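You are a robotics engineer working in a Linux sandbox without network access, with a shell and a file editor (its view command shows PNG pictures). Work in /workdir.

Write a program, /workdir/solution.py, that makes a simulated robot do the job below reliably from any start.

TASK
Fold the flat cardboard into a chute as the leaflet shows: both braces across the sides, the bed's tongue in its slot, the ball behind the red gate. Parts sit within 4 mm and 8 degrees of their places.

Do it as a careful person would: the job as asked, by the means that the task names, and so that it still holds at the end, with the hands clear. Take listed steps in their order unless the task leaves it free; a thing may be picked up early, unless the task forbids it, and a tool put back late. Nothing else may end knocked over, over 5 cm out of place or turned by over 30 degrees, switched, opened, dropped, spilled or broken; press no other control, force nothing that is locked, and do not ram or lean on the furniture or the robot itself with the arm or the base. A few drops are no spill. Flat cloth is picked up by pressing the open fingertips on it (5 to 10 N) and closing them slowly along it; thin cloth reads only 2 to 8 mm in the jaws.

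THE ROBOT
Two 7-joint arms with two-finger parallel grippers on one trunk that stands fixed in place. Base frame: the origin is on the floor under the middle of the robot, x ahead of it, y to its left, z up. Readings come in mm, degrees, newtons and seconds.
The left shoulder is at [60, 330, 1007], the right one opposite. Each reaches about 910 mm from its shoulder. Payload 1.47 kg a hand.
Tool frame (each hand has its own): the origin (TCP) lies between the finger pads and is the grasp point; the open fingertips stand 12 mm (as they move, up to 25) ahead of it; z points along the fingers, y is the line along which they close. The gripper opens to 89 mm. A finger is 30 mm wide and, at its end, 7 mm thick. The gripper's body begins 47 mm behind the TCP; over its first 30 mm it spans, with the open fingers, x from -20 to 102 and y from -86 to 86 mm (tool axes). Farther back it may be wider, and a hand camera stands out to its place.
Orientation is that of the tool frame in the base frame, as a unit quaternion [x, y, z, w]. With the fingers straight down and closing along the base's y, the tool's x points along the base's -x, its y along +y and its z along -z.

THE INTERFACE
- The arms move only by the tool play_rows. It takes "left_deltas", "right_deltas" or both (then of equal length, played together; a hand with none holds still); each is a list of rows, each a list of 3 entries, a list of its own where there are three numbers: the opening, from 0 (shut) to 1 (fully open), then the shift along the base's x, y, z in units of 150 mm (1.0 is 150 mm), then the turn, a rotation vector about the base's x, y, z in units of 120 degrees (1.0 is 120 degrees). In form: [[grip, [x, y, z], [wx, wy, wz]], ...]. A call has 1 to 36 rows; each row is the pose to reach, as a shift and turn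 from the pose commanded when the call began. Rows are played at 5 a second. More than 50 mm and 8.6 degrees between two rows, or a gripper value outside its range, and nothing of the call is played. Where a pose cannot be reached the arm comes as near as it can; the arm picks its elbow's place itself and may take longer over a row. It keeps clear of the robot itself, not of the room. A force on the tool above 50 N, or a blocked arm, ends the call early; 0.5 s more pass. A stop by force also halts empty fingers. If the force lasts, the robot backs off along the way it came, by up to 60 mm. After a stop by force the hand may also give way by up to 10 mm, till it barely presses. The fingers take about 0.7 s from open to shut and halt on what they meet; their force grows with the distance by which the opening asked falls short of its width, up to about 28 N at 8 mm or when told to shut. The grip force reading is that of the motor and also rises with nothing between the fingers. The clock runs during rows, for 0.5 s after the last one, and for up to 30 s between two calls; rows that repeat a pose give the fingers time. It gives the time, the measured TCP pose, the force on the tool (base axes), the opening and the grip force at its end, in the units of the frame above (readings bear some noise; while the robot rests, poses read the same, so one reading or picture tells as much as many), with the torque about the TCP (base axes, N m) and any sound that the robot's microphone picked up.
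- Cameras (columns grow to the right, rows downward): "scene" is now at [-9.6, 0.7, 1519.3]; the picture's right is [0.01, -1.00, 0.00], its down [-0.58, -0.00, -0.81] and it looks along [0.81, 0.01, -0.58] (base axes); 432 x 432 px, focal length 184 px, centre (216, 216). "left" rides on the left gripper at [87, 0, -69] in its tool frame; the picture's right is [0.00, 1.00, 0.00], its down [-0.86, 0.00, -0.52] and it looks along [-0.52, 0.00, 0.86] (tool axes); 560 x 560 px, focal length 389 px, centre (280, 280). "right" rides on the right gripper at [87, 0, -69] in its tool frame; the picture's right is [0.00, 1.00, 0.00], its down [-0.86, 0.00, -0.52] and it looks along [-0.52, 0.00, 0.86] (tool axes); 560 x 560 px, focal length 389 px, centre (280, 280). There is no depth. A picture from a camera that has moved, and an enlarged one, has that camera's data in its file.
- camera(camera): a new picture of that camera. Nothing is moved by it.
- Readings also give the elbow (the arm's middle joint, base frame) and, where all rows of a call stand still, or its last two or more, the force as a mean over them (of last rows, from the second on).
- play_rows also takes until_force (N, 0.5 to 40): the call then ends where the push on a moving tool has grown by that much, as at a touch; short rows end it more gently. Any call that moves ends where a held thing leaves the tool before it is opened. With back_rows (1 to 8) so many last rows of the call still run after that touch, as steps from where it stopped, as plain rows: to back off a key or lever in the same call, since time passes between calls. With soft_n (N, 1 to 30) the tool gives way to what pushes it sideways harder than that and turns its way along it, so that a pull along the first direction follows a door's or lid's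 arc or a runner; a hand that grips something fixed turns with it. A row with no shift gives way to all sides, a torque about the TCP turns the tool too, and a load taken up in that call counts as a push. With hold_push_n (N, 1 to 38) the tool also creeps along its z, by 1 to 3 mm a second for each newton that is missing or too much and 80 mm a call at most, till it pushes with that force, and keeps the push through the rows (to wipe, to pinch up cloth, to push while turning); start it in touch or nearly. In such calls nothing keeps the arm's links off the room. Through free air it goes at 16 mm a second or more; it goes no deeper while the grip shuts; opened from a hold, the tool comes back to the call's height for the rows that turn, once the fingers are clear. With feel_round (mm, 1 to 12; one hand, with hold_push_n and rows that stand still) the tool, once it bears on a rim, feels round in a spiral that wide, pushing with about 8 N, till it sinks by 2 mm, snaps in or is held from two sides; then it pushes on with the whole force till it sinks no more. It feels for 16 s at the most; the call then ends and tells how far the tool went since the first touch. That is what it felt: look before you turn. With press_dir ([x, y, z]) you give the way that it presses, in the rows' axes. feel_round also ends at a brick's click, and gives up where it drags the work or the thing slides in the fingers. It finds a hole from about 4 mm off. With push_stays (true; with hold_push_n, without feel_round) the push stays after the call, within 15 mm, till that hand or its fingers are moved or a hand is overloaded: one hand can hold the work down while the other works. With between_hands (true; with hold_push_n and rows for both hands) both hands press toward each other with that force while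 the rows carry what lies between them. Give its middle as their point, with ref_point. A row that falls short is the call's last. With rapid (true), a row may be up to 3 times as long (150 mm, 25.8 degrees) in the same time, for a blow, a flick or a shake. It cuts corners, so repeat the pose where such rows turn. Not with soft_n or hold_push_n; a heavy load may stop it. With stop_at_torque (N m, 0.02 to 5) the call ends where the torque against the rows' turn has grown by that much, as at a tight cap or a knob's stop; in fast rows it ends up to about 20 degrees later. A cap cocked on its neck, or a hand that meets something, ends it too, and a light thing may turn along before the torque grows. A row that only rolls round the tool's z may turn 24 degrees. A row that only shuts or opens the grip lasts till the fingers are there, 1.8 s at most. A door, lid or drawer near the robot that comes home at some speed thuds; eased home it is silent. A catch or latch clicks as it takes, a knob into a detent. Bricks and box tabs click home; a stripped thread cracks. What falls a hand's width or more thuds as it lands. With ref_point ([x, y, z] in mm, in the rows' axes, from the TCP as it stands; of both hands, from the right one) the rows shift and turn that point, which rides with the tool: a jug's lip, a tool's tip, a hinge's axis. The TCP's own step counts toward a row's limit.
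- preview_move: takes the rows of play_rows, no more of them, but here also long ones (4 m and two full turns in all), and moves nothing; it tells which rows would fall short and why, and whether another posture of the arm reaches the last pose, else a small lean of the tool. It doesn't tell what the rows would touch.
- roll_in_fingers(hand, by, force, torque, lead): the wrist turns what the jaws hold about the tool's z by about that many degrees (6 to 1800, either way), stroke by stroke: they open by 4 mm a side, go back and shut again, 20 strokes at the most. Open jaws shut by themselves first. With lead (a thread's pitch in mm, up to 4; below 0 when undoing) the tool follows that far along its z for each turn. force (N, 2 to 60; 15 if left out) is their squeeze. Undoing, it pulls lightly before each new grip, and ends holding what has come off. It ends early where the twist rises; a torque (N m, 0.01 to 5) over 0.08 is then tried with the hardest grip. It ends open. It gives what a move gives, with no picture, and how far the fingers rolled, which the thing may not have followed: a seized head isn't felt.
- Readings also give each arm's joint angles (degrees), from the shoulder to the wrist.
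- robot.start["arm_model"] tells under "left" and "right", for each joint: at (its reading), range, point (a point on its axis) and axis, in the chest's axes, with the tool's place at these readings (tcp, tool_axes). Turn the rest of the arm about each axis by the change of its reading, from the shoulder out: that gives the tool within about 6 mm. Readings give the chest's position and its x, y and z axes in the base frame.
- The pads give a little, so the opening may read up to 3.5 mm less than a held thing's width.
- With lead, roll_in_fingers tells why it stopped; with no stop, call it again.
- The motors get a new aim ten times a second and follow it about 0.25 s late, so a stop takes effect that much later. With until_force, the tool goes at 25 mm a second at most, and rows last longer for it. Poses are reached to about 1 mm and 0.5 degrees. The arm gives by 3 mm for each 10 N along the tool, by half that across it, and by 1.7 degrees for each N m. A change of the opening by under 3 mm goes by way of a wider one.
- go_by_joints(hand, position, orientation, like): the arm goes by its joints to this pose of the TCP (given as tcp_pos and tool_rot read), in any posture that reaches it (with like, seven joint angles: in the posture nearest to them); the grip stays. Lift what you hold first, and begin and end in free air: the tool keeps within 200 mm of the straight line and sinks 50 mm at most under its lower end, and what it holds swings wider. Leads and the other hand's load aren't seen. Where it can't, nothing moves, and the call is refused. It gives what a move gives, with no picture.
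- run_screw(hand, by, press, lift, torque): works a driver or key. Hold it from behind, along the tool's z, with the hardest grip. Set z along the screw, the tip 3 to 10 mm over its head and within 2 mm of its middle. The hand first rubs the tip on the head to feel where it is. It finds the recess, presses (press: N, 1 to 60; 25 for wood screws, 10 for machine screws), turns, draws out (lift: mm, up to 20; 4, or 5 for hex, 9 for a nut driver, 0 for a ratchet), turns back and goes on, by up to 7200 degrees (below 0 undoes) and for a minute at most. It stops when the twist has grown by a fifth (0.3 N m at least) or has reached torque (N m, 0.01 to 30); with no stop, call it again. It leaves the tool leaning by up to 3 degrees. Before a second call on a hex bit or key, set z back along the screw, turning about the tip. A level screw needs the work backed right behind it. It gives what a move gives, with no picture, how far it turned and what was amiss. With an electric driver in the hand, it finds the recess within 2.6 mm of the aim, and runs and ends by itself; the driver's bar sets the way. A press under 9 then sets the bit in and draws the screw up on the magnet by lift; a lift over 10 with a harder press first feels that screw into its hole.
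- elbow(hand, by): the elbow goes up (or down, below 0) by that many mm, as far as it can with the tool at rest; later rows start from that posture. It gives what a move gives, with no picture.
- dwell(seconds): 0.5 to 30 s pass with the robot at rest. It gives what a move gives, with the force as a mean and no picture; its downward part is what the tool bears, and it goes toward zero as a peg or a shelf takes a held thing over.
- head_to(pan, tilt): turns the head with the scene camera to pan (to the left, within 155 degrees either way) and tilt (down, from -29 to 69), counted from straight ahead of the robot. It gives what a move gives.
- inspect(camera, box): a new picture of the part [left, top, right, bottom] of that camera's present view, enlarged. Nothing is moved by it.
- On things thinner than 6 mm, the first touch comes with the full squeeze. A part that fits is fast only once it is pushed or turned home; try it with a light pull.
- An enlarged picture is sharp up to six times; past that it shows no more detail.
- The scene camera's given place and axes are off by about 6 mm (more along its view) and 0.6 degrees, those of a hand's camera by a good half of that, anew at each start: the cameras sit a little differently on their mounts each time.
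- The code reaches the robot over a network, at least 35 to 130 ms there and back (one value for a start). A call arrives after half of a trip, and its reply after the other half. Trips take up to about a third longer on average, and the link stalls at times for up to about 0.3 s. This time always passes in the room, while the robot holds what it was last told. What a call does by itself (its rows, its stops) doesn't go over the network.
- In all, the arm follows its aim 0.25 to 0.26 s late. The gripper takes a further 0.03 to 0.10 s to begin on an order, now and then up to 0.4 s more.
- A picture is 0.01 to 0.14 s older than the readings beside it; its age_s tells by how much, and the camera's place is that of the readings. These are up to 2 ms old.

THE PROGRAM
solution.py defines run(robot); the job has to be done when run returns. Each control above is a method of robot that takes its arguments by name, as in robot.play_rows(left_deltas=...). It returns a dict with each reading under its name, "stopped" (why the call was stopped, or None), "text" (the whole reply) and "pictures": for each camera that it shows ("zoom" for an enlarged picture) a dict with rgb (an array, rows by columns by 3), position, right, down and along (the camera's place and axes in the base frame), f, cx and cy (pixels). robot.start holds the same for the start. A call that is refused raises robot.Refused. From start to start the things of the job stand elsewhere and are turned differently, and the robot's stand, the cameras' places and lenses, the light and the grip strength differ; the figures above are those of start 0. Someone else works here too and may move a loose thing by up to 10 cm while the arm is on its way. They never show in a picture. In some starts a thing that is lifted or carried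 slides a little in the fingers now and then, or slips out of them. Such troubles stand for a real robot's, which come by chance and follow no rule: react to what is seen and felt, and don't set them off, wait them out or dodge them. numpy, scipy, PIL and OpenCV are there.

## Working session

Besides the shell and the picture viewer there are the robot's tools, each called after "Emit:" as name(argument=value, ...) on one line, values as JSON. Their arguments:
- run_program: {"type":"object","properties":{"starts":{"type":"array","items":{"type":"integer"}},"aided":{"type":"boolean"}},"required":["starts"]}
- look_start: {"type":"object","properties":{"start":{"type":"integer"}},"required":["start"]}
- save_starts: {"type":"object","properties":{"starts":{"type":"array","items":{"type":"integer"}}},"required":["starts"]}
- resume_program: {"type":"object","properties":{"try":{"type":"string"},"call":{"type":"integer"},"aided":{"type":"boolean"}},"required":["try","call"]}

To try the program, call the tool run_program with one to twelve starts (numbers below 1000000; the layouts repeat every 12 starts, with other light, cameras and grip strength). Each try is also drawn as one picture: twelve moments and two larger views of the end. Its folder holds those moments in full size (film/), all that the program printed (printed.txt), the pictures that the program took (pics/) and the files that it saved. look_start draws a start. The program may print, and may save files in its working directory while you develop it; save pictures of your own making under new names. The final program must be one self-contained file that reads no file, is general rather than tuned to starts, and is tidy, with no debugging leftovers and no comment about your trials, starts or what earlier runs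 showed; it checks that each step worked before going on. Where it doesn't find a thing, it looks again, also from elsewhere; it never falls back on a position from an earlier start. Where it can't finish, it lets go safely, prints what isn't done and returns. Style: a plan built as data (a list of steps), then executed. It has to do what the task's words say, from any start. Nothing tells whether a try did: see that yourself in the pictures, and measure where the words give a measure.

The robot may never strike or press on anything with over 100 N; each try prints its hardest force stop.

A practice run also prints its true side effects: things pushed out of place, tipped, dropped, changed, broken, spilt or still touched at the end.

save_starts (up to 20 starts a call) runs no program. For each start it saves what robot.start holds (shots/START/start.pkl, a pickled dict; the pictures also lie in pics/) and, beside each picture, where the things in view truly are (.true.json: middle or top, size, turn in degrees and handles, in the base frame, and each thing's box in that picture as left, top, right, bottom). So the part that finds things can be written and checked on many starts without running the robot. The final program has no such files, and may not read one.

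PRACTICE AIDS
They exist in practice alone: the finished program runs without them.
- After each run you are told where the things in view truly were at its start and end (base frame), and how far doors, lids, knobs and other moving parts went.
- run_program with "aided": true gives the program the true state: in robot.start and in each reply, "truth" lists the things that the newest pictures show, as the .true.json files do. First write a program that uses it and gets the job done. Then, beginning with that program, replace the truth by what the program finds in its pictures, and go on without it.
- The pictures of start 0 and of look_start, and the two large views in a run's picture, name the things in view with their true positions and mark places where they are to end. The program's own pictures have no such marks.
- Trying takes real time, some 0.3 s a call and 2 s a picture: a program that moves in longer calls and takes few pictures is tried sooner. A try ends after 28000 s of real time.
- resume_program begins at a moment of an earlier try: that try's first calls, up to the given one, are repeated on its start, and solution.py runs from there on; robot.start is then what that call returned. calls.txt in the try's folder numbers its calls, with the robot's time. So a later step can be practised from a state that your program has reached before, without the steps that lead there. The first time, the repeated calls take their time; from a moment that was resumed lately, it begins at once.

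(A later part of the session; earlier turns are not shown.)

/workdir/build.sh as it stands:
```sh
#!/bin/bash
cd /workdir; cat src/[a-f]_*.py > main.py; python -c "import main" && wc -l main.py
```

```bash
cd /workdir; cat src/c_arm.py src/d_eye.py
```

```text
# -------------------------------------------------------------------------------------- arms

OPEN = 88.7
HALF_FINGER = 15.0
CAMERA_PLACE, CAMERA_AHEAD, CAMERA_DOWN = vec(87, 0, -69), vec(-0.516, 0, 0.857), vec(-0.857, 0, -0.516)


class Setback(Exception):
    """A move or a look did not go as planned."""


def finger_reach(opening):
    """How far the fingertips stand ahead of the TCP."""
    return float(np.interp(opening, [0, 20, 45, 66, 78, OPEN], [24.4, 24.8, 23.0, 19.8, 16.8, 12.5]))


def hand_axes(facing, lean=0):
    """Fingers down with the camera's side toward the heading facing, then leaning that way."""
    return rz(facing) @ ry(-lean) @ np.diag([1.0, -1.0, -1.0])


class Link:
    """The robot, with its latest readings."""

    def __init__(self, robot):
        self.robot = robot
        self.readings = dict(robot.start)

    def call(self, control, **arguments):
        try:
            reply = getattr(self.robot, control)(**arguments)
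        except self.robot.Refused as refusal:
            raise Setback(f"{control} was refused: {refusal}") from None
        self.readings.update(reply)
        return reply

    def wait(self, seconds):
        self.call("dwell", seconds=seconds)


class Arm:
    """One arm, and the pose and opening that it was last told to take."""

    def __init__(self, link, name):
        self.link, self.name = link, name
        self.model = link.readings["arm_model"][name]
        self.chest = vec(*link.readings["chest position"])
        self.shoulder = self.chest + self.model["point"][0]
        self.opening = min(self.width, OPEN)
        self.heard_click = False
        self.adopt_readings()

    @property
    def width(self):
        return self.link.readings[self.name + "_width"]

    @property
    def measured(self):
        return vec(*self.link.readings[self.name + "_tcp_pos"])

    def adopt_readings(self):
        self.position = self.measured
        self.axes = Rotation.from_quat(self.link.readings[self.name + "_tool_rot"]).as_matrix()

    def settle(self):
        self.link.wait(1)
        self.adopt_readings()

    def bearing(self, point):
        return heading(point - self.shoulder)

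    def forward(self, joints):
        origin, axes = self.chest, np.eye(3)
        for angle, at, point, axis in zip(joints, self.model["at"], self.model["point"], self.model["axis"]):
            step = turn(axis, angle - at)
            origin, axes = origin + axes @ (point - step @ point), axes @ step
        return origin + axes @ self.model["tcp"], axes @ np.transpose(self.model["tool_axes"])

    def posture(self, position, axes):
        """Joint angles for the pose with the elbow up and the wrist untwisted, or None if out of reach."""
        def misses(joints):
            at, turned = self.forward(joints)
            return np.concatenate([at - position, 300 * (turned - axes).ravel(), (0.04, 0.015) * joints[[2, 4]]])

        low, high = np.transpose(self.model["range"])
        base = self.bearing(position) * np.sign(self.model["axis"][0][2])
        tries = []
        for wrist in (60, -30):
            seed = min((vec(base, 10, 0, 110, 0, wrist, roll) for roll in (-120, -40, 40, 120)),
                       key=lambda joints: np.linalg.norm(misses(joints)[3:]))
            tries.append(least_squares(misses, seed, bounds=(low + 3, high - 3), max_nfev=40))
        best = min(tries, key=lambda found: found.cost)
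        return best.x if np.linalg.norm(best.fun[:-2]) < 1.5 else None

    def reaches(self, position, axes):
        return self.posture(position, axes) is not None

    def travel(self, position, axes, like=None):
        """Goes through free air to the pose: by the joints, or else in a straight line."""
        like = self.posture(position, axes) if like is None else like
        if like is None:
            raise Setback(f"the {self.name} hand can't reach {position.round()}")
        try:
            reply = self.link.call("go_by_joints", hand=self.name, position=position.tolist(), like=list(map(float, like)),
                                   orientation=Rotation.from_matrix(axes).as_quat().tolist())
        except Setback:
            self.move(position, axes)
            return
        self.position, self.axes = position, axes
        if reply["stopped"]:
            self.adopt_readings()
            raise Setback(reply["stopped"])

    def play(self, poses, **options):
        """Plays (position, axes, opening) poses as rows. True if a touch that was asked for ended them."""
        for first in range(0, len(poses), 36):
            batch = poses[first:first + 36]
            rows = [[float(np.clip(opening / OPEN, 0, 1)), ((position - self.position) / 150).tolist(),
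                     (rotation_vector(axes @ self.axes.T) / 120).tolist()] for position, axes, opening in batch]
            reply = self.link.call("play_rows", **{self.name + "_deltas": rows}, **options)
            self.position, self.axes, self.opening = batch[-1]
            self.heard_click |= "heard: click" in reply["text"]
            pressing = "hold_push_n" in options
            short = "out of reach" in reply["text"] or not pressing and np.linalg.norm(self.measured - self.position) > 15
            if reply["stopped"] or short or pressing:
                self.adopt_readings()
            if "as much as was asked" in (reply["stopped"] or ""):
                return True
            if reply["stopped"] or short:
                raise Setback(reply["stopped"] or f"the {self.name} hand fell short")
        return False

    def move(self, position=None, axes=None, opening=None, step=40, rest=0, **options):
        """Goes straight to the pose in rows of at most step mm, then stands still for rest rows."""
        shift = np.zeros(3) if position is None else position - self.position
        swing = np.zeros(3) if axes is None else rotation_vector(axes @ self.axes.T)
        change = 0 if opening is None else opening - self.opening
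        count = max(1, math.ceil(np.linalg.norm(shift) / step), math.ceil(np.linalg.norm(swing) / min(8, step / 5 + 1)))
        poses = [(self.position + shift * share, turn_by(swing * share) @ self.axes, self.opening + change * share)
                 for share in np.arange(1, count + 1) / count]
        return self.play(poses + poses[-1:] * rest, **options)

    def shift(self, offset, **options):
        return self.move(self.position + offset, **options)

    def touch(self, position, force, step=4):
        """Goes slowly toward the position. True if it met something on the way."""
        return self.move(position, step=step, until_force=force)

    def grip(self, opening):
        self.move(opening=opening, rest=3)


# ------------------------------------------------------------------------ keeping things in sight

# Spots on the table to look down on when a thing is searched for, the nearest first.
SURVEY = [vec(x, y, TABLE) for x, y in ((640, 200), (640, -100), (640, 450), (800, 100), (620, -300))]


class Scene:
    """What is known of the things on the table, kept up to date with the left hand's camera."""

    def __init__(self, link, arm):
        self.link, self.arm = link, arm
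        self.mount = np.zeros(7)
        self.card = self.board = None
        self.standing = list(PLATES)
        self.fitted = []
        self.first_views = []

    def snap(self):
        self.link.wait(0.5)
        return View(self.link.call("camera", camera="left")["pictures"]["left"], self.mount)

    def view(self, point, distance, facing, lean):
        """A picture of the point, leaning the hand further where the arm's reach calls for it."""
        for more in (0, 12, 24, 36):
            axes = hand_axes(facing, lean + more)
            position = point - axes @ (CAMERA_PLACE + distance * (CAMERA_AHEAD - 0.2 * CAMERA_DOWN))
            like = self.arm.posture(position, axes)
            if like is not None:
                self.arm.travel(position, axes, like)
                return self.snap()
        raise Setback(f"there is no view of {point.round()}")

    def view_from_robot(self, point, distance, swing=0, lean=31):
        return self.view(point, distance, self.arm.bearing(point) + swing, lean)

    def chute_solids(self, values):
        card = Card(*values)
        return card.solids() + [(plate.shape, card.seat(plate)) for plate in self.fitted]

    def board_solids(self, without=None):
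        """The holders and the plates that stand in them."""
        if self.board is None:
            return []
        return self.board.holders() + [(p.shape, self.board.stand(p)) for p in self.standing if p is not without]

    def search_table(self, thing, model, guesses, spread, colour, near=None):
        """Finds a large thing anywhere on the table; guesses hold its values after x and y."""
        spots = SURVEY if near is None else sorted(SURVEY, key=lambda spot: np.linalg.norm(spot - near))
        for spot in spots:
            view = self.view_from_robot(spot, 480)
            for point, _ in view.blobs(view.classes == colour, TABLE, 8000)[:2]:
                starts = []
                for guess in guesses:
                    start = vec(*point[:2], *guess)
                    for middle, _ in view.blobs(view.silhouette(model(start)), TABLE, 0)[:1]:
                        start[:2] += (point - middle)[:2]
                    starts.append(start)
                found = fit(model, starts, spread, [view], LOOKS[colour])
                if found.good:
                    return found.values, view
        raise Setback(f"the {thing} is not to be found")

    def find_flat_card(self):
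        """Finds the card, and from several views of it, how the camera sits on its mount."""
        def flat(values):
            return Card(*values[:3], 0, 0, 0, 0).solids()

        def flat_through_mount(values):
            for view in views:
                view.remount(values[3:])
            return flat(values)

        place, first = self.search_table("cardboard", flat, [(yaw,) for yaw in range(-150, -29, 30)], (20, 20, 12), BROWN)
        middle = Card(*place, 0, 0, 0, 0).frame.at(-30, 0, 0)
        views = [first] + [self.view(middle, 320, facing, lean) for facing, lean in ((-60, 10), (0, 25), (90, 0))]
        found = refine(flat_through_mount, (*place, *self.mount), (20, 20, 5, 4, 4, 4, 0.5, 0.5, 0.5, 0.2),
                       views, LOOKS[BROWN], reaches=(12, 8, 4, 3, 3))
        if not found.good:
            raise Setback("the views of the cardboard don't agree")
        flat_through_mount(found.values)
        self.card, self.mount, self.first_views = Card(*found.values[:3], 0, 0, 0, 0), found.values[3:], views

    def is_table(self, points):
        """Whether the first views showed the table, or the card on it, at all these points."""
        return np.any([np.isin(view.colour_at(points), (GREEN, BROWN)) for view in self.first_views], axis=0).all()

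    def find_board(self):
        """Updates the board's place, and gives the view that shows it."""
        def model(values):
            return Board(*values).solids()

        if self.board is not None:
            view = self.view_from_robot(self.board.frame.origin, 340, lean=38)
            found = fit(model, [self.board], (15, 15, 6), [view], LOOKS[BLUE])
            if found.good:
                self.board = Board(*found.values)
                return view
        near = self.card.frame.at(300, 0, 0)
        self.board = Board(*self.search_table("parts board", model, [(-30,), (0,), (30,)], (20, 20, 12), BLUE, near)[0])
        return self.view_from_robot(self.board.frame.origin, 340, lean=38)

    def fit_card(self, views, guesses, spread, known=()):
        found = fit(self.chute_solids, guesses, spread, views, LOOKS[BROWN], self.board_solids() + list(known))
        return Card(*found.values) if found.good else None

    def observe_card(self, expected=None, strip=False, known=()):
        """Measures the card, which is as it was last seen or else as expected; searches if it is neither."""
        guesses = [self.card] + ([expected] if expected else [])
        loose = 3 if self.fitted else 10
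        spread = (10, 10, 4, loose, loose, 10, 8)
        for searched in (False, True):
            frame, facing = guesses[-1].frame, guesses[-1].yaw + 90
            views = [self.view(frame.at(-40, 0, 20), 340, facing + 70, 0),
                     self.view(frame.at(-250, 0, 60), 460, facing, 20) if strip else
                     self.view(frame.at(-50, 0, 20), 340, facing, 15)]
            card = self.fit_card(views, guesses, spread, known)
            if card:
                self.card = card
                return card
            if not searched:
                shapes = [(guess.yaw + swing, *guess[3:]) for guess in guesses for swing in (-25, 0, 25)]
                wide = (20, 20, 12, 2 * loose, 2 * loose, 20, 20)
                guesses = [Card(*self.search_table("cardboard", self.chute_solids, shapes, wide, BROWN, frame.origin)[0])]
        raise Setback("the cardboard's folds can't be made out")

    def confirm_card(self, known=()):
        """Checks from where the hand is that the card lies where it did, and corrects its place."""
        found = self.fit_card([self.snap()], [self.card], (4, 4, 1, 1, 1, 1, 1), known)
        if not found or math.dist(found[:2], self.card[:2]) > 12:
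            raise Setback("the cardboard has moved")
        self.card = self.card._replace(x=found.x, y=found.y, yaw=found.yaw)
        return self.card

    def surroundings(self, plate):
        return self.chute_solids(self.card) + self.board_solids(without=plate)

    def find_plate(self, plate, last_seen):
        """The plate's frame, and the views that show it: in its holder, or wherever it has come to lie."""
        views = [self.find_board()]
        known = self.surroundings(plate)
        frame = fit_plate(plate, [self.board.stand(plate)], (8, 3, 2, 2, 3, 2), views, known)
        if frame:
            return frame, views
        area = cv2.contourArea(np.float32(plate.shape.corners))
        spots = [self.board.frame.origin, self.card.frame.origin] + SURVEY
        for spot in sorted(spots, key=lambda s: np.linalg.norm(s - last_seen))[:5]:
            view = self.view_from_robot(spot, 440)
            unexplained = (view.evidence(LOOKS[BROWN], known) > 0) & (view.classes == plate.colour)
            patches = [point for point, size in view.blobs(unexplained, BOARD_TOP, area / 8) if size < 1.6 * area]
            for point in sorted(patches, key=lambda p: np.linalg.norm(p - last_seen))[:3]:
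                if np.linalg.norm(point - last_seen) > 400:
                    continue
                views = [self.view_from_robot(point, 280, swing, lean) for swing, lean in ((-35, 45), (15, 20))]
                poses = [rz(a) for a in range(0, 360, 45)] + [spanned(rz(a)[:, 0], UP) for a in range(0, 180, 45)]
                guesses = [Frame(point + UP * axes[2, 1] * plate.height / 3 - axes[:, 1] * plate.height / 2, axes)
                           for axes in poses]
                frame = fit_plate(plate, guesses, (10, 10, 7, 14, 14, 20), views, known)
                if frame:
                    return frame, views
        raise Setback(f"the {plate.name} is not to be found")

    def find_ball(self):
        height = BOARD_TOP + BALL_RADIUS - 5
        ball = fit_ball(self.find_board(), height)
        for spot in sorted(SURVEY, key=lambda s: np.linalg.norm(s - self.board.frame.origin)):
            if ball is None:
                ball = fit_ball(self.view_from_robot(spot, 480), height)
        if ball is None:
            raise Setback("the ball is not to be found")
        return ball
```

```bash
cd /workdir; cat src/e_job.py
```

```text
# ----------------------------------------------------------------------------------- the job

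# The right hand's stations: place, axes, and a posture that keeps its elbow in from the wall.
RIGHT_TUCKED = vec(450, -200, 1080), hand_axes(150), (15, -12, 0, 112, 0, 80, -132)
RIGHT_PARKED = vec(335, -290, 1080), hand_axes(150), (-10, -38, 16, 132, 9, 86, -146)
RIGHT_READY = vec(500, -20, 980), hand_axes(90, 45), (23, 10, 0, 115, 57, 51, -104)

WORK_X, WORK_GAP = 550, 320     # the chute is built this far ahead, and this far left of the board
PRESS_DOWN = [0, 0, -1]


def wing_pose(plate, frame, rise=0):
    """The left hand's pose that holds the near wing of a plate in this frame, raised by so much."""
    along, up, normal = frame.axes.T
    axes = np.column_stack([along, -normal, up]) @ hand_axes(0, plate.lean)
    return frame.at(*plate.wing, 0) + UP * rise - axes @ vec(HALF_FINGER, 0, finger_reach(0)), axes


class Job:
    def __init__(self, robot):
        self.link = Link(robot)
        self.left, self.right = Arm(self.link, "left"), Arm(self.link, "right")
        self.scene = Scene(self.link, self.left)
        self.right_station = None
        self.right_grips = None     # "floor" or "sides" while the right hand steadies the card
        self.held = None            # the plate or ball in the left hand
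        self.expected = None        # the card as the last action should have left it
        self.last_held_at = None
        self.work_place = None

    # ---- the right hand steadies the card

    def park_right(self):
        self.release_card()
        if self.right_station is None:
            self.right.travel(*RIGHT_TUCKED)
        if self.right_station is not RIGHT_PARKED:
            self.right.travel(*RIGHT_PARKED)
            self.right_station = RIGHT_PARKED

    def bring_right(self):
        if self.right_station is not RIGHT_READY:
            self.right_station = RIGHT_READY
            self.right.travel(*RIGHT_READY)

    def hold_floor(self, u, v=0):
        """Presses the card's floor onto the table with the shut fingers."""
        card, right = self.scene.card, self.right
        axes = hand_axes(card.yaw + 180, 45)
        spot = card.frame.at(u, v, 0) - axes @ vec(2 - HALF_FINGER, 0, finger_reach(0))
        self.bring_right()
        right.move(spot + UP * 90, axes, opening=0)
        self.right_grips = "floor"
        right.move(spot + UP * 12, rest=1)
        if not right.touch(spot - UP * 6, 5):
            raise Setback("the right hand found nothing to hold down")
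        right.move(rest=4, hold_push_n=28, press_dir=PRESS_DOWN, push_stays=True)

    def squeeze_sides(self, width):
        """Holds both sides upright from the chute's low end."""
        card, right = self.scene.card, self.right
        axes = hand_axes(card.yaw + 180, 45)

        def place(u, z, opening=OPEN):
            return card.frame.at(u, 0, z) - axes @ vec(HALF_FINGER, 0, finger_reach(opening))

        self.bring_right()
        right.move(place(150, 110), axes, opening=OPEN)
        self.right_grips = "sides"
        right.move(place(135, 28), rest=1)
        right.move(place(104, 23), step=6)
        right.play([(place(104, 23, w), axes, w) for w in [*np.linspace(85, width, 8), width, width]])

    def release_card(self):
        right, grips = self.right, self.right_grips
        self.right_grips = None
        if grips == "floor":
            right.adopt_readings()
            right.shift(UP * 16, step=6)
            right.shift(self.scene.card.frame.axes @ vec(150, 0, 70))
            right.settle()
        elif grips == "sides":
            right.shift(right.axes[:, 2] * 3, opening=72, rest=1)
            right.shift(right.axes[:, 2] * -120)

    # ---- finding the work

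    def survey(self):
        scene = self.scene
        self.left.travel(vec(480, 300, 1100), hand_axes(0, 15))
        self.park_right()
        scene.find_flat_card()
        scene.find_board()
        y = max(scene.card.y, scene.board.y + WORK_GAP)
        for x in range(WORK_X, round(max(scene.card.x, WORK_X)) + 5, 5):
            if scene.is_table(vec(*[(x - HALF_FLOOR - 8, y + along, TABLE) for along in range(-130, 131, 26)])):
                break
        self.work_place = Card(x, y, -90, 0, 0, 0, 0)

    def has_surveyed(self):
        return self.work_place is not None

    def observe(self, strip=False):
        expected, self.expected = self.expected, None
        return self.scene.observe_card(expected, strip, self.held_solids())

    # ---- folding the sides

    def crease_wall(self):
        """Pinches the long strip by its edges and bends it up, so that the back wall stays off the table."""
        left, card = self.left, self.scene.card
        axes = hand_axes(card.yaw + 180)
        left.travel(card.frame.at(-350, 0, 190), axes)
        self.hold_floor(45)
        frame = self.scene.confirm_card().frame
        axes = hand_axes(card.yaw + 180, card.wall)
        spot = frame.at(-HALF_LENGTH - 220 * cos(card.wall), 0, 220 * sin(card.wall))
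        left.move(spot - axes[:, 2] * (finger_reach(72) + 6), axes, opening=72, rest=1)
        left.touch(spot - axes[:, 2] * (finger_reach(72) - 6), 3, step=40)
        left.shift(axes[:, 2] * (finger_reach(72) - finger_reach(52) + 0.3), opening=55, rest=1)
        left.grip(47)
        hinge, start = frame.at(-HALF_LENGTH, 0, 1.5), left.position
        bends = [turn(frame.axes[:, 1], a) for a in np.linspace(0, 75 - card.wall, 20)[1:]]
        self.expected = self.scene.card._replace(wall=23)
        left.play([(hinge + bend @ (start - hinge), bend @ axes, left.opening) for bend in bends])
        self.link.wait(8)
        left.grip(75)
        left.shift(UP * 60)
        left.move(frame.at(-200, 0, 300), axes)
        self.release_card()

    def wall_is_creased(self):
        return self.observe(strip=True).wall > 15

    def rock(self, frame, side, angle):
        """Tips the held card over one side's fold, which creases it against the table."""
        left = self.left
        hinge, start = frame.at(0, side * HALF_FLOOR, 1.5), (left.position, left.axes, left.opening)
        poses = []
        for a in np.linspace(0, angle, angle // 6 + 2)[1:]:
            tip = turn(frame.axes[:, 0], -side * a)
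            poses.append((hinge + tip @ (left.position - hinge) + UP * min(3, a / 10), tip @ left.axes, left.opening))
        left.play(poses + poses[-1:] * 10 + poses[-2::-1] + [start])

    def crease_sides(self):
        """Takes the card by its back wall, rocks it over each side's fold and draws it to the work place."""
        left, card = self.left, self.scene.card

        def grasp(height):
            axes = hand_axes(card.yaw + 180, card.wall)
            spot = card.frame.at(-HALF_LENGTH - 58 * cos(card.wall), 0, 1.5 + 58 * sin(card.wall))
            return spot - axes[:, 2] * height, axes

        self.park_right()
        left.travel(*grasp(130))
        card = self.scene.confirm_card()
        left.move(*grasp(9), opening=75, step=20, rest=1)
        left.grip(30)
        if not 44 < left.width < 56:
            raise Setback("the fingers missed the back wall")
        self.expected = card._replace(near=max(card.near, 19))
        if card.near < 13:
            self.rock(card.frame, NEAR, 50)
        goal = self.work_place.frame
        swing = goal.axes @ card.frame.axes.T
        self.expected = Card(*self.work_place[:3], self.expected.near, max(card.far, 17), card.wall, card.bed)
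        left.move(goal.origin + swing @ (left.position - card.frame.origin) + UP, swing @ left.axes, step=12)
        left.shift(-UP)
        if card.far < 13:
            self.rock(goal, FAR, 43)
        left.grip(75)
        left.shift(left.axes[:, 2] * -100)

    def sides_are_creased(self):
        card = self.observe()
        return min(card.near, card.far) >= 13 and math.dist(card[:2], self.work_place[:2]) < 25

    def fold_side(self, side):
        """Pushes a side up by its edge and well past upright, since it springs back."""
        left = self.left
        self.hold_floor(80, -side * 12)
        card = self.scene.confirm_card()
        u, first = -30, card.side(side)
        radius = side_height(u - 6)
        axes = hand_axes(card.yaw + 90 - side * 10)

        def place(out, z):
            return card.frame.at(u, side * (HALF_FLOOR + HALF_FINGER + out), z + finger_reach(0))

        def height(angle):
            return 3 + 0.85 * radius * (sin(angle) - sin(min(first, 18)))

        left.move(place(radius * cos(first) + 8, 170), axes, opening=0)
        left.move(place(radius * cos(first) + 8, min(height(first), 58)))
        self.expected = card._replace(**{"near" if side == NEAR else "far": 68})
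        if first < 58:
            left.move(place(radius * cos(first) + 1, height(first)))
            left.play([(place(radius * cos(a) - 1 - 5 * (a - first) / (60 - first), height(a)), axes, 0)
                       for a in np.linspace(first, 60, 19)[1:]])
        left.move(place(0, 58), step=8)
        left.touch(place(-45, 58), 2.5, step=8)
        self.link.wait(20)
        left.move(place(35, 70), step=15)
        left.move(place(50, 180), step=20)
        self.release_card()

    def side_is_folded(self, side):
        return self.observe().side(side) > 61

    # ---- the braces and the gate

    def held_solids(self):
        if self.held not in PLATES:
            return []
        level = Frame(np.zeros(3), np.eye(3))
        position, axes = wing_pose(self.held, level)
        swing = self.left.axes @ axes.T
        return [(self.held.shape, Frame(self.left.position - swing @ position, swing))]

    def check_hold(self, least=1.5):
        self.last_held_at = self.left.position
        if self.left.width < least:
            self.held = None
            raise Setback("the hand is empty")

    def take_upright(self, plate, frame, views):
        """Takes a standing plate by its near wing and lifts it."""
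        left = self.left
        if frame.axes[0, 0] < 0:
            frame = Frame(frame.origin, frame.axes * (-1, 1, -1))
        left.travel(*wing_pose(plate, frame, plate.height - plate.wing[1] + 45))
        left.move(opening=26)
        frame = fit_plate(plate, [frame], (3, 2, 1, 1, 2, 1), views + [self.scene.snap()], self.scene.surroundings(plate))
        if not frame:
            raise Setback(f"the {plate.name} has moved")
        left.move(*wing_pose(plate, frame), step=15, rest=1)
        left.grip(0)
        self.held = plate
        self.check_hold()
        left.shift(UP * 16, step=4)
        left.shift(UP * 94)
        self.check_hold()

    def fetch(self, plate):
        self.park_right()
        frame, views = self.scene.find_plate(plate, self.last_held_at if self.last_held_at is not None else self.scene.board.frame.origin)
        if frame.axes[2, 1] > cos(20):
            self.take_upright(plate, frame, views)
        else:
            self.take_lying(plate, frame, views)

    def take_lying(self, plate, frame, views):
        raise Setback("lying")

    def fit_in(self, plate):
        """Fetches a plate and slides it down into the sides' slits."""
        left, scene = self.left, self.scene
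        if self.held is not plate:
            self.fetch(plate)
        rim = side_height(plate.slit) + 1.5 - plate.seat
        left.travel(*wing_pose(plate, scene.card.seat(plate), max(rim + 45, 160 - plate.seat)))
        self.check_hold()
        if not scene.fitted:
            scene.confirm_card(self.held_solids())
            self.squeeze_sides(58)
            scene.card = scene.card._replace(near=90, far=90)
        left.move(*wing_pose(plate, scene.card.seat(plate), rim + 45))
        seat = scene.confirm_card(self.held_solids()).seat(plate)
        for along, across in ((0, 0), (0, 3), (0, -3), (5, 0), (-5, 0)):
            self.check_hold()
            position, axes = wing_pose(plate, Frame(seat.at(along, 0, across), seat.axes))
            left.move(position + UP * (rim + 22), axes, rest=1)
            left.touch(position, 6, step=5)
            if left.position[2] - position[2] < 24:
                break
        else:
            left.move(position + UP * (rim + 45))
            raise Setback(f"the {plate.name} doesn't go into its slits")
        self.held = None
        left.grip(20)
        left.shift(left.axes[:, 2] * -40)
        left.shift(UP * 150)
        self.release_card()
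        self.park_right()

    def is_home(self, plate):
        """Presses the plate home, and feels whether its top edge is where it should be."""
        left, scene = self.left, self.scene
        scene.fitted.append(plate)
        try:
            card = self.observe()
            top = card.seat(plate).at(0, plate.height + finger_reach(0), 0)
            above = card.frame.at(plate.slit, 0, 220)
            left.travel(above, hand_axes(card.yaw + 90))
            left.move(opening=0)
            left.move(top + UP * 40, rest=1)
            touched = left.touch(top - UP * 5, 6)
            home = touched and abs(left.position[2] - top[2]) < 3.5 and min(card.near, card.far) > 83
            left.move(above)
        finally:
            scene.fitted.remove(plate)
        if home:
            scene.fitted.append(plate)
            scene.standing.remove(plate)
            self.last_held_at = None
        return home

    # ---- the bed

    def lay_bed(self):
        """Pushes the strip up by its end and over, so that it folds into the back wall and the bed."""
        left = self.left
        self.hold_floor(75)
        card = self.observe(strip=True)
        axes = hand_axes(card.yaw + 180)

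        def place(u, z):
            return card.frame.at(u - HALF_FINGER, 0, z + finger_reach(0))

        def sweep(centre, angles, radii, drop=0):
            left.play([(place(centre[0] - r * cos(a), centre[1] + r * sin(a) - drop), axes, 6)
                       for a, r in zip(angles, radii)])

        slope = card.wall + card.bed
        end = WALL_LENGTH * vec(cos(card.wall), sin(card.wall)) + BED_LENGTH * vec(cos(slope), sin(slope))
        first, length = heading(end), np.linalg.norm(end)
        self.expected = card._replace(wall=100, bed=60)
        left.travel(place(-HALF_LENGTH - end[0] - 15, end[1] + 70), axes)
        left.move(place(-HALF_LENGTH - end[0] - 15, end[1] - 30), opening=6)
        if first < 112:
            angles = np.linspace(first, 112, 36)
            sweep((-HALF_LENGTH, 0), angles, length - np.interp(angles, (24, 60, 90), (1, 13, 23)), drop=30)
        wall_top = (-100, 81)
        sweep(wall_top, np.linspace(112, 140, 12), [200] * 12)
        self.release_card()
        sweep(wall_top, np.linspace(140, 190, 24), np.linspace(200, 150, 24))
        left.touch(left.position - UP * 40, 3)
        self.latch_tongue(card.frame.axes[:, 0])

    def latch_tongue(self, along):
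        """Draws the bed back under the fingers till its tongue clicks into the slot, and on to square."""
        left = self.left

        def draw(distance, force):
            left.shift(along * -distance, step=2.5, hold_push_n=force, press_dir=PRESS_DOWN)

        self.squeeze_sides(56)
        left.heard_click = False
        for distance in [20] + [3] * 14:
            if not left.heard_click:
                draw(distance, 4)
        if left.heard_click:
            draw(8, 6)
            self.expected = self.expected._replace(wall=90, bed=109)
        left.shift(UP * 30, step=5)
        left.shift(UP * 150)
        self.release_card()
        self.park_right()

    def bed_is_latched(self):
        card = self.observe()
        return self.left.heard_click and abs(card.wall - 90) < 6 and abs(card.wall + card.bed - 199) < 6

    # ---- the ball

    def fetch_ball(self):
        left = self.left
        self.park_right()
        ball = self.scene.find_ball()
        axes = hand_axes(left.bearing(ball), 25)
        left.travel(ball - axes[:, 2] * 110, axes)
        left.move(opening=72)
        ball = fit_ball(self.scene.snap(), ball[2])
        if ball is None:
            raise Setback("the ball has moved")
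        left.move(ball - axes[:, 2] * 60)
        left.move(ball - axes[:, 2] * 6, step=15, rest=1)
        left.grip(30)
        self.held = BALL
        self.check_hold(least=37)
        left.shift(UP * 140, step=25)
        self.check_hold(least=37)

    def place_ball(self):
        """Sets the ball down on the bed behind the gate."""
        left, card = self.left, self.scene.card
        if self.held is not BALL:
            self.fetch_ball()
        axes = hand_axes(card.yaw + 90)
        left.travel(card.frame.at(-96, 0, 220), axes)
        self.check_hold(least=37)
        frame = self.scene.confirm_card().frame
        left.move(frame.at(-96, 0, 140), rest=1)
        left.touch(frame.at(-96, 0, 100), 2.5)
        self.held = None
        left.grip(50)
        left.shift(UP * 60, step=10)
        left.shift(UP * 100)

    def ball_is_behind_gate(self):
        card = self.observe()
        ball = fit_ball(self.scene.snap(), TABLE + 93)
        if ball is None:
            return False
        u, v, _ = card.frame.local(ball)
        return -110 < u < GATE.slit and abs(v) < 15

    # ---- after a setback

    def back_off(self):
        """Lets go of the card and takes both hands up, keeping hold of a loose part."""
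        left = self.left
        if self.held is not None and left.width < (37 if self.held is BALL else 1.5):
            self.held, self.last_held_at = None, left.position
        left.adopt_readings()
        if self.held is None and left.opening > 0:
            left.grip(min(left.width + 20, OPEN))
        if left.position[2] < TABLE + 220:
            left.shift(UP * 40, step=10)
            left.move(vec(*left.position[:2] + (left.shoulder - left.position)[:2] * 0.05, max(left.position[2], TABLE + 220)))
        self.park_right()
        if self.scene.card:
            self.observe()

    def put_down(self):
        """Sets what the left hand holds on the table beside the chute."""
        if self.held is not None:
            left = self.left
            left.move(self.scene.card.frame.at(190, 0, 220))
            left.touch(left.position - UP * 220, 3, step=8)
            self.held = None
            left.grip(OPEN)
            left.shift(UP * 150)


Step = namedtuple("Step", "name action check arguments", defaults=[()])

PLAN = [
    Step("find the cardboard and the parts", Job.survey, Job.has_surveyed),
    Step("crease the back wall's fold", Job.crease_wall, Job.wall_is_creased),
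    Step("crease the sides' folds", Job.crease_sides, Job.sides_are_creased),
    Step("fold up the near side", Job.fold_side, Job.side_is_folded, (NEAR,)),
    Step("fold up the far side", Job.fold_side, Job.side_is_folded, (FAR,)),
    Step("fit the tall brace", Job.fit_in, Job.is_home, (TALL_BRACE,)),
    Step("fit the low brace", Job.fit_in, Job.is_home, (LOW_BRACE,)),
    Step("fold the bed over and latch its tongue", Job.lay_bed, Job.bed_is_latched),
    Step("fit the red gate", Job.fit_in, Job.is_home, (GATE,)),
    Step("set the ball behind the gate", Job.place_ball, Job.ball_is_behind_gate),
]
ATTEMPTS = 5


def carry_out(job, step):
    """Does a step till its check passes. False if it never does."""
    upset = False
    for _ in range(ATTEMPTS):
        try:
            if upset:
                job.back_off()
            step.action(job, *step.arguments)
            if step.check(job, *step.arguments):
                return True
            upset = False
            print(f"{step.name}: the check failed")
        except Setback as setback:
            upset = True
            print(f"{step.name}: {setback}")
    return False


def run(robot):
    job = Job(robot)
    for number, step in enumerate(PLAN):
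        if not carry_out(job, step):
            for let_go in (job.back_off, job.put_down):
                try:
                    let_go()
                except Setback as setback:
                    print(f"letting go: {setback}")
            print("Not done: " + "; ".join(left_over.name for left_over in PLAN[number:]))
            return
    print("The chute is built and the ball is behind its gate.")
```

```bash
cd /workdir; ./build.sh; cat last.sh; cat exp6.py | head -220
```

```text
1225 main.py
#!/bin/bash
d=$(ls -d /workdir/runs/* | sort -V | tail -${1:-1} | head -1); echo $d; cat $d/log.txt $d/printed.txt 2>/dev/null | sed -e 's/; the commanded pose.*//' -e 's/\.0\([],]\)/\1/g' -e 's/  */ /g' | cut -c1-${2:-180}
import sys,pickle
from lib2 import *
sys.stdout=open('log.txt','w',buffering=1)
cs=lambda a:np.cos(np.radians(a)); sn=lambda a:np.sin(np.radians(a))
SHOTS=[]
def settle(A,a): A.dwell(1.0); a.sync()
def snap(A,t,c='left'):
    A.dwell(0.5); r=A.note(A.r.camera(camera=c)); SHOTS.append((t,c,r['pictures'][c],r['truth'],dict(A.T),{k:v for k,v in r.items() if 'tcp' in k or 'rot' in k or 'width' in k}))
    pickle.dump(SHOTS,open('shots.pkl','wb')); st(A,t)
def st(A,t,parts=()):
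    T=A.T; k=T['fold-up chute']; a=A.L
    print('%-9s'%t,'L',a.at,a.F,a.width,'|',k['centre'],k['yaw'],k['tilt'],[T[n]['now'] for n in ('fold-up chute '+x for x in('near side','far side','back wall','long bed')) if n in T],*[(T[p]['centre'],T[p]['yaw'],T[p]['tilt']) for p in parts if p in T])
def look(A,t,parts=(),c='left'): A.cam(c); st(A,t,parts)
def aim(P,dist,yaw,lean):
    R=Rz(yaw-180)@Ry(-lean)@Rz(180)@DOWN; al=R@arr(-.516,0,.8565)
    return arr(*P)-al*dist-R@arr(87,0,-69)+R@arr(-.8565,0,-.516)*dist*.2,R
def LJ(A,p,R):
    yaw=np.degrees(np.arctan2(R[0,1]*-1,R[1,1]))%360; b=np.degrees(np.arctan2(330-p[1],p[0]-60))
    A.L.joints(p,R,[b,0,0,110,0,60,np.clip(yaw-180+b,-170,170)])
def view(A,t,P,dist,yaw,lean): LJ(A,*aim(P,dist,yaw,lean)); snap(A,t)
def park(A): A.R.joints(arr(335,-290,1080),Rz(-90)@DOWN,[-10,-38,16,132,9,86,-86])
def ready(A): A.R.joints(arr(500,-20,980),Rx(45)@Rz(-90)@DOWN,[23,10,0,115,57,51,-104])
def hold(A,u,v,F=28):
    o,C,W=A.frame(); H=A.R
    Rh=C@Ry(45)@DOWN; off=Rh@arr(-13,0,24.4)
    H.path([(W(u,v,90)-off,Rh,0),(W(u,v,12)-off,Rh)],hold=1)
    H.move(W(u,v,-6)-off,Rh,until_force=5)
    H.move(hold=4,hold_push_n=F,press_dir=[0,0,-1],push_stays=True); print('hold',C.T@(H.at+off-o),H.F,A.last['right_elbow'])
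def unhold(A,up=(0,-80,130)):
    H=A.R; H.sync(); H.shift([0,0,20],step=7); settle(A,H); H.shift(up)
def prelift(A,u0=-350,a1=75):
    o,C,W=A.frame(); L=A.L; R=C@DOWN; t=tiplen(72)
    LJ(A,W(u0,0,180),R); L.move(W(u0,0,t+6),g=72,hold=1)
    L.move(W(u0,0,t-6),until_force=3)
    L.shift([0,0,tiplen(52)-t-0.3],g=55,hold=1); L.move(g=47,hold=2); print('pinch',L.at,L.F,L.width)
    p0,R0,g=L.p,L.R,L.g; V=C[:,1]; H1=W(-130,0,1.5)
    pose=lambda a:(H1+rot(V,a)@(p0-H1),rot(V,a)@R0,g)
    L.play([pose(a) for a in np.linspace(0,a1,20)[1:]])
    A.dwell(8); L.move(g=75,hold=2)
    L.path([(L.p+[0,0,60],),(W(-200,0,300),R0)])
def grip_wall(A,d=58,depth=13):
    L=A.L; o,C,W=A.frame(); a=A.T['fold-up chute back wall']['now']
    Q=C@Ry(a); P=W(-130,0,1.5)+Q@arr(-d,0,0); R=Q@DOWN; n=Q[:,2]
    LJ(A,P+n*130,R); L.move(P+n*(22-depth),g=75,step=20,hold=1)
    L.move(g=30,hold=4); print('wall',L.at,L.F,L.width,A.last['left_gripper_force'])
    return o,C
def roll(A,o,C,s,a,wait=10):
    L=A.L; p1,R,g=L.p,L.R,L.g; U=C[:,0]
    P=o+s*28*C[:,1]+[0,0,1.5]; out=[]
    for k in np.linspace(0,a,int(a/6)+2)[1:]:
        Q=rot(U,-s*k); out.append((P+Q@(p1-P)+[0,0,3*min(1,k/30)],Q@R,g))
    L.play(out+out[-1:]*wait+out[::-1][1:]+[(p1,R,g)])
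def centre(A,u=0,z=0): return A.frame()[2](u,0,z)
def prefold(A):
    L=A.L; b=(arr(*A.T['tall brace']['centre'])+A.T['red gate']['centre'])/2
    ready(A); hold(A,75,0); prelift(A); unhold(A); ready(A)
    view(A,'creased',centre(A,-130),400,180,25)
    o,C=grip_wall(A); roll(A,o,C,-1,50)
    o2=arr(np.clip(o[0]-50,520,555),max(o[1],b[1]+320),740); C2=Rz(-90); Q=C2@C.T
    L.move(o2+Q@(L.p-o)+[0,0,1],Q@L.R,step=15,turn=2); L.shift([0,0,-1])
    roll(A,o2,C2,1,43)
    L.move(g=75,hold=2); L.shift(-L.R[:,2]*100); view(A,'rolled',o2+[0,60,0],400,180,20)
def fold(A,s,u=-30):
    L=A.L; view(A,'held',centre(A,-50),330,180,10); o,C,W=A.frame()
    th0=A.T['fold-up chute '+('near' if s<0 else 'far')+' side']['now']
    r=121-0.343*(u-6+130)
    R=C@Rz(-90-s*10)@DOWN
    tcp=lambda r,z:W(u,s*(28+r+15),z+24.4)
    L.path([(tcp(r*cs(th0)+8,170),R,0),(tcp(r*cs(th0)+8,3),R),(tcp(r*cs(th0)+1,3),R)])
    for a,b in [(th0,30),(30,45),(45,60)]:
        L.play([(tcp(r*cs(t)-1-5*(t-th0)/(60-th0),3+0.85*r*(sn(t)-sn(th0))),R,0) for t in np.linspace(a,b,7)[1:]]); look(A,'arc%d'%b); print(A.R.F)
    L.move(tcp(0,58),step=8)
    L.move(tcp(-45,58),step=8,until_force=2.5); look(A,'limit')
    A.dwell(12)
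    L.path([(tcp(35,70),),(tcp(50,180),)],step=15); look(A,'released')
def squeeze(A,lead=104,w=58,z=23):
    H=A.R; o,C,W=A.frame()
    R=C@Ry(45)@DOWN; tcp=lambda u,z,w:W(u,0,z)-R@arr(15,0,tiplen(w))
    H.path([(tcp(150,110,88.7),R,88.7),(tcp(135,z+5,88.7),)])
    H.move(tcp(lead,z,88.7),step=6)
    H.play([(tcp(lead,z,k),R,k) for k in list(np.linspace(85,w,8))+[w,w]]); print('squeeze',H.width,A.last['right_gripper_force'])
def unsqueeze(A):
    H=A.R; H.move(H.p+H.R[:,2]*3,g=72,hold=1); H.shift(-H.R[:,2]*120)
PL={'tall brace':(67,35,-34,25,-100,3,110),'low brace':(30,22,-32.5,15,10,3,73),'red gate':(65,22,-32.5,45,-55,64.5,96)}
def pick(A,name):
    h,tilt,v,dz=PL[name][:4]; b=A.T[name]
    view(A,'part',b['centre'],260,150,30); b=A.T[name]
    B=Rz(b['yaw']); top=arr(*b['centre'][:2],b['foot_top_z'][1]); L=A.L
    R=B@Ry(-tilt)@Rz(180)@DOWN; p=top+B@arr(v,0,-dz)-R@arr(15,0,24.4)
    LJ(A,p+[0,0,dz+70],R); L.move(g=26); snap(A,'above')
    L.move(p,step=15,hold=1); L.move(g=0,hold=3); look(A,'gripped',[name])
    rel=(R.T@(top-[0,0,h]-p),R.T@B)
    L.move(p+[0,0,16],step=4); L.move(p+[0,0,110]); look(A,'lifted',[name])
    return rel
def insert(A,name,rel):
    h,tilt,v,dz,u,z0,z1=PL[name]; o,C,W=A.frame(); L=A.L
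    R=C@Rz(90)@rel[1].T; tcp=lambda z:W(u,0,z)-R@rel[0]
    L.move(tcp(z1+40),R); snap(A,'hover'); o,C,W=A.frame(); R=C@Rz(90)@rel[1].T
    L.move(tcp(z1+20),R,hold=1)
    r=L.move(tcp(z0),step=5,until_force=6); look(A,'in',[name])
    L.move(g=20,hold=2); L.path([(L.p-L.R[:,2]*40,),(L.p-L.R[:,2]*40+[0,0,150],)]); look(A,'left it',[name])
def press(A,name):
    h,tilt,v,dz,u,z0,z1=PL[name]; o,C,W=A.frame(); L=A.L
    LJ(A,W(u,0,220),C@Rz(-90)@DOWN); L.move(g=0); L.move(W(u,0,z0+h+24.4+25),hold=1)
    L.move(W(u,0,z0+h+24.4-4),step=4,until_force=6); print('pressed',L.at[2]-740-24.4-z0-h); look(A,'pressed',[name])
    L.move(W(u,0,220),g=0)
def carry(A,name,rel):
    o,C,W=A.frame(); R=C@Rz(90)@rel[1].T; LJ(A,W(PL[name][4],0,190)-R@rel[0],R); snap(A,'carried')
def first_half(A):
    L,H=A.L,A.R
    view(A,'s0',(640,200,740),480,180,31); H.joints(arr(520,-130,1000),Rz(180)@DOWN,[20,0,0,110,0,70,20]); snap(A,'rb','right'); park(A); c=centre(A)
    view(A,'s1',centre(A,-40),330,270,0); view(A,'s2',centre(A,-20),300,180,25); view(A,'s3',centre(A,-20),300,120,10)
    view(A,'b0',(620,-100,750),420,140,30)
    view(A,'s4',centre(A,-200),400,180,20); prefold(A)
    hold(A,80,12); fold(A,-1); unhold(A,(0,0,10)); hold(A,80,-12); fold(A,1); unhold(A); park(A)
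    view(A,'folded',centre(A,-40),350,180,15); view(A,'folded',centre(A,-40),350,250,0)
def braces(A):
    rel=pick(A,'tall brace'); carry(A,'tall brace',rel); ready(A); squeeze(A); look(A,'squeezed')
    insert(A,'tall brace',rel); unsqueeze(A); park(A)
    view(A,'tall in',centre(A,-40),330,250,0); press(A,'tall brace')
    rel=pick(A,'low brace'); carry(A,'low brace',rel); insert(A,'low brace',rel)
    view(A,'low in',centre(A,-40),330,250,0); press(A,'low brace')
def bed_over(A):
    L,H=A.L,A.R
    ready(A); hold(A,75,0)
    view(A,'strip',centre(A,-250,60),450,180,20); o,C,W=A.frame(); a0=A.T['fold-up chute back wall']['now']-1.5
    R=C@DOWN; tcp=lambda u,z:W(u-15,0,z+24.4); c,s=cs,sn
    LJ(A,tcp(-130-349*c(a0)-15,349*s(a0)+70),R); L.move(tcp(-130-349*c(a0)-15,349*s(a0)-30),g=6)
    r=lambda a:np.interp(a,[a0,60,90],[347,335,325])
    L.play([(tcp(-130-r(t)*c(t),r(t)*s(t)-30),R,6) for t in np.linspace(a0,112,36)]); look(A,'112')
    L.play([(tcp(-100-200*c(t),81+200*s(t)),L.R,6) for t in np.linspace(112,140,12)],)
    H.sync(); H.shift([0,0,14],step=5); H.shift([0,-170,60]); settle(A,H)
    r=lambda t:np.interp(t,[140,190],[200,150])
    L.play([(tcp(-100-r(t)*c(t),81+r(t)*s(t)),L.R,6) for t in np.linspace(140,190,24)],)
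    L.shift([0,0,-40],step=4,until_force=3); A.cam('right'); look(A,'down')

def latch(A):
    L=A.L; squeeze(A,w=56); o,C,W=A.frame()
    L.move(L.p-C[:,0]*25,step=3,hold_push_n=4,press_dir=[0,0,-1])
    for k in range(6):
        L.move(L.p-C[:,0]*5,step=2,hold_push_n=4,press_dir=[0,0,-1]); c='click' in A.last['text']; look(A,'drag %d'%(5*k+30),c='right')
        if c: break
    L.move(L.p-C[:,0]*5,step=2,hold_push_n=4,press_dir=[0,0,-1])
    L.shift([0,0,30],step=5); L.shift([0,0,120]); snap(A,'latched','right'); unsqueeze(A); snap(A,'free','right'); park(A)
    view(A,'bed in',centre(A,-20),330,180,15); view(A,'bed in',centre(A,-20),330,260,0)
def gate(A):
    rel=pick(A,'red gate'); carry(A,'red gate',rel); insert(A,'red gate',rel)
    view(A,'gate in',centre(A,-40),330,250,0); press(A,'red gate')
def ball(A):
    L=A.L; b=A.T['orange ball']; view(A,'ball',b['centre'],260,150,30); c=arr(*A.T['orange ball']['centre'])
    R=Rz(-45)@Ry(-20)@Rz(180)@DOWN; p=c-R[:,2]*8
    LJ(A,p-R[:,2]*100,R); L.move(g=70); snap(A,'above'); L.move(p,step=15,hold=1); L.move(g=30,hold=3); look(A,'ball held',['orange ball']); print(A.last['left_gripper_force'])
    L.shift([0,0,200]); o,C,W=A.frame(); R=C@Rz(-90)@DOWN
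    LJ(A,W(-96,0,220),R); snap(A,'hover'); L.move(W(-96,0,135),hold=1); L.move(W(-96,0,100),step=4,until_force=2.5); look(A,'ball down',['orange ball'])
    L.move(g=50,hold=3); L.shift([0,0,60],step=10); L.shift([0,0,100]); A.dwell(3); look(A,'ball left',['orange ball','red gate'])
    view(A,'end',centre(A,-40),330,180,25); view(A,'end',centre(A,-40),330,250,0); A.dwell(20); look(A,'end',['orange ball','red gate','tall brace','low brace'])
```

Emit:
run_program(starts=[10,21], aided=true)

```text
start 10: the program ran to its end; ended at 284 s after 151 calls; force stops 0; side effects: none; picture: runs/047_start10/film.png
truly, at the start (base frame, mm): fold-up chute middle [623.0, 193.0, 741.0], turned -88.0 degrees; tall brace middle [662.0, -77.0, 785.0], turned -2.0 degrees; low brace middle [670.0, -7.0, 767.0], turned -2.0 degrees; red gate middle [540.0, -2.0, 784.0], turned -2.0 degrees; orange ball middle [542.0, -72.0, 771.0], turned -92.0 degrees; yellow towel middle [575.0, -311.0, 768.0]; small parts board middle [603.0, -39.0, 751.0], turned -92.0 degrees; fold-up chute near side middle [552.0, 215.0, 741.0], turned to 0.0 degrees (shut 90.0, open 0.0); fold-up chute back wall middle [617.0, 365.0, 741.0], turned to -0.0 degrees (shut 90.0, open 0.0); fold-up chute far side middle [692.0, 219.0, 741.0], turned to 0.0 degrees (shut 90.0, open 0.0)
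truly, at the end (base frame, mm): fold-up chute middle [632.0, 200.0, 741.0], turned -88.0 degrees; tall brace middle [662.0, -77.0, 785.0], turned -2.0 degrees; low brace middle [670.0, -7.0, 767.0], turned -2.0 degrees; red gate middle [540.0, -2.0, 784.0], turned -2.0 degrees; orange ball middle [542.0, -72.0, 771.0], turned -92.0 degrees; fold-up chute near side middle [561.0, 222.0, 742.0], turned to 0.0 degrees (shut 90.0, open 0.0); fold-up chute back wall middle [626.0, 368.0, 759.0], turned to 24.5 degrees (shut 90.0, open 0.0); fold-up chute far side middle [701.0, 227.0, 742.0], turned to 0.1 degrees (shut 90.0, open 0.0); fold-up chute long bed middle [621.0, 525.0, 825.0], turned to -2.1 degrees (shut 109.0, open 0.0); yellow towel middle [575.0, -311.0, 768.0]; small parts board middle [603.0, -39.0, 751.0], turned -92.0 degrees; chute leaflet middle [973.0, 367.0, 873.0], turned -89.0 degrees
truly, parts that move: fold-up chute near side turns from 90 (shut) to 0 (open) degrees: 0 at the start, 0 to 0.4 on the way, 0 at the end; fold-up chute back wall turns from 90 (shut) to 0 (open) degrees: -0 at the start, -0 to 76.2 on the way, 24.5 at the end; fold-up chute far side turns from 90 (shut) to 0 (open) degrees: 0 at the start, 0 to 0.3 on the way, 0.1 at the end; fold-up chute long bed turns from 109 (shut) to 0 (open) degrees: 0 at the start, -2.3 to 5 on the way, -2.1 at the end

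start 21: the program ran to its end; ended at 279 s after 151 calls; force stops 0; side effects: none; picture: runs/047_start21/film.png
truly, at the start (base frame, mm): fold-up chute middle [649.0, 67.0, 741.0], turned -92.0 degrees; tall brace middle [705.0, -220.0, 785.0], turned 9.0 degrees; low brace middle [699.0, -150.0, 767.0], turned 9.0 degrees; red gate middle [571.0, -171.0, 784.0], turned 9.0 degrees; orange ball middle [587.0, -239.0, 771.0], turned -81.0 degrees; fold-up chute near side middle [580.0, 95.0, 741.0], turned to 0.0 degrees (shut 90.0, open 0.0); small parts board middle [641.0, -195.0, 751.0], turned -81.0 degrees; yellow towel middle [625.0, -461.0, 768.0]; fold-up chute back wall middle [655.0, 240.0, 741.0], turned to -0.0 degrees (shut 90.0, open 0.0); fold-up chute far side middle [720.0, 89.0, 741.0], turned to 0.0 degrees (shut 90.0, open 0.0)
truly, at the end (base frame, mm): fold-up chute middle [653.0, 69.0, 741.0], turned -90.0 degrees; tall brace middle [705.0, -220.0, 785.0], turned 9.0 degrees; low brace middle [699.0, -150.0, 767.0], turned 9.0 degrees; red gate middle [571.0, -171.0, 784.0], turned 9.0 degrees; orange ball middle [587.0, -239.0, 771.0], turned -81.0 degrees; fold-up chute near side middle [583.0, 94.0, 742.0], turned to 0.1 degrees (shut 90.0, open 0.0); fold-up chute back wall middle [654.0, 238.0, 759.0], turned to 24.7 degrees (shut 90.0, open 0.0); fold-up chute far side middle [723.0, 93.0, 742.0], turned to 0.0 degrees (shut 90.0, open 0.0); fold-up chute long bed middle [655.0, 394.0, 826.0], turned to -2.0 degrees (shut 109.0, open 0.0); chute leaflet middle [978.0, 115.0, 873.0], turned -91.0 degrees; small parts board middle [641.0, -195.0, 751.0], turned -81.0 degrees
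truly, parts that move: fold-up chute near side turns from 90 (shut) to 0 (open) degrees: 0 at the start, 0 to 0.8 on the way, 0.1 at the end; fold-up chute back wall turns from 90 (shut) to 0 (open) degrees: -0 at the start, -0 to 76.1 on the way, 24.7 at the end; fold-up chute far side turns from 90 (shut) to 0 (open) degrees: 0 at the start, 0 to 0.1 on the way, 0 at the end; fold-up chute long bed turns from 109 (shut) to 0 (open) degrees: 0 at the start, -2.7 to 3.3 on the way, -2 at the end
```

```bash
cd /workdir; ./last.sh 2 170 | head -60
```

```text
/workdir/runs/047_start10
== #0 t=0 find the cardboard and the parts
 #6 search_table [624.6 196.4 -88.1] s0.81 n316
 #15 find_flat_card [623.3 192.6 -88.3 -1.1 0.6 -5.8 -0.1 0.5 0.3 0.2] err [0.3 -0.4 -0.3] s0.89 n1564
 #18 search_table [603.7 -39.5 -2.1] s1.00 n99
== #21 t=31 crease the back wall's fold
 #26 touch right True left [0.9 -0.1 10.3]
 #29 confirm_card [626.6 194.2 -88.2 -0.2 -0.2 -0.1 -0.1] err [0.6 -1.8 -0.2 -0.6 -0.5 -0.1 -0.1] s1.00 n303
 #31 touch left True left [-0.7 -1.7 5.9]
crease the back wall's fold: the right hand fell short
 #47 observe_card [625.1 194.6 -88.2 -0.0 0.3 21.3 -2] err [0.1 -0.4 -0.2 -0.0 0.3 -0.8 0.3] s0.97 n802
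 #52 touch right True left [1.2 0.2 10.6]
 #55 confirm_card [629.2 197.3 -88.1 -0.4 -0.4 22.2 -1.5] err [0.2 -1.7 -0.1 -0.6 -0.5 -0.8 0.7] s1.00 n304
 #57 touch left False left [0.6 -1.3 0.2]
crease the back wall's fold: the right hand fell short
 #73 observe_card [626.7 196.3 -88.2 0.2 0.5 23.6 -2.2] err [0.7 0.3 -0.2 0.1 0.5 -0.8 -0.2] s0.92 n774
 #78 touch right True left [0.1 0.6 10.3]
 #81 confirm_card [629.8 197.4 -88.0 -0.4 -0.2 24.3 -1.3] err [0.8 -1.6 0.0 -0.5 -0.3 -0.8 0.8] s1.00 n305
 #83 touch left False left [-1.1 0.9 -0.2]
crease the back wall's fold: the right hand fell short
 #99 observe_card [628.1 196.3 -88.0 -0.0 0.4 23.5 -1.2] err [0.1 0.3 -0.0 -0.0 0.4 -1.0 0.9] s0.94 n788
 #104 touch right True left [0.8 -0.0 10.3]
 #107 confirm_card [631.0 197.5 -87.8 -0.5 -0.4 24.4 -1] err [0.0 -1.5 0.2 -0.6 -0.5 -1.1 1.1] s1.00 n306
 #109 touch left False left [-0.9 1.7 -0.1]
crease the back wall's fold: the right hand fell short
 #125 observe_card [630.2 197.8 -88.1 0.1 0.2 24.0 -3.2] err [0.2 -0.2 -0.1 0.1 0.2 -0.4 -1.1] s0.95 n780
 #130 touch right True left [0.6 -0.1 10.4]
 #133 confirm_card [633.3 199.7 -88.1 -0.4 -0.4 24.6 -1.4] err [0.3 -1.3 -0.1 -0.5 -0.5 -0.8 0.6] s1.00 n305
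 #135 touch left False left [-0.6 -0.3 0.5]
crease the back wall's fold: the right hand fell short
 #151 observe_card [632.3 199.4 -88.2 -0.0 0.2 24.0 -1.9] err [0.3 -0.6 -0.2 -0.0 0.1 -0.5 0.2] s0.95 n775
Not done: crease the back wall's fold; crease the sides' folds; fold up the near side; fold up the far side; fit the tall brace; fit the low brace; fold the bed over and 
```

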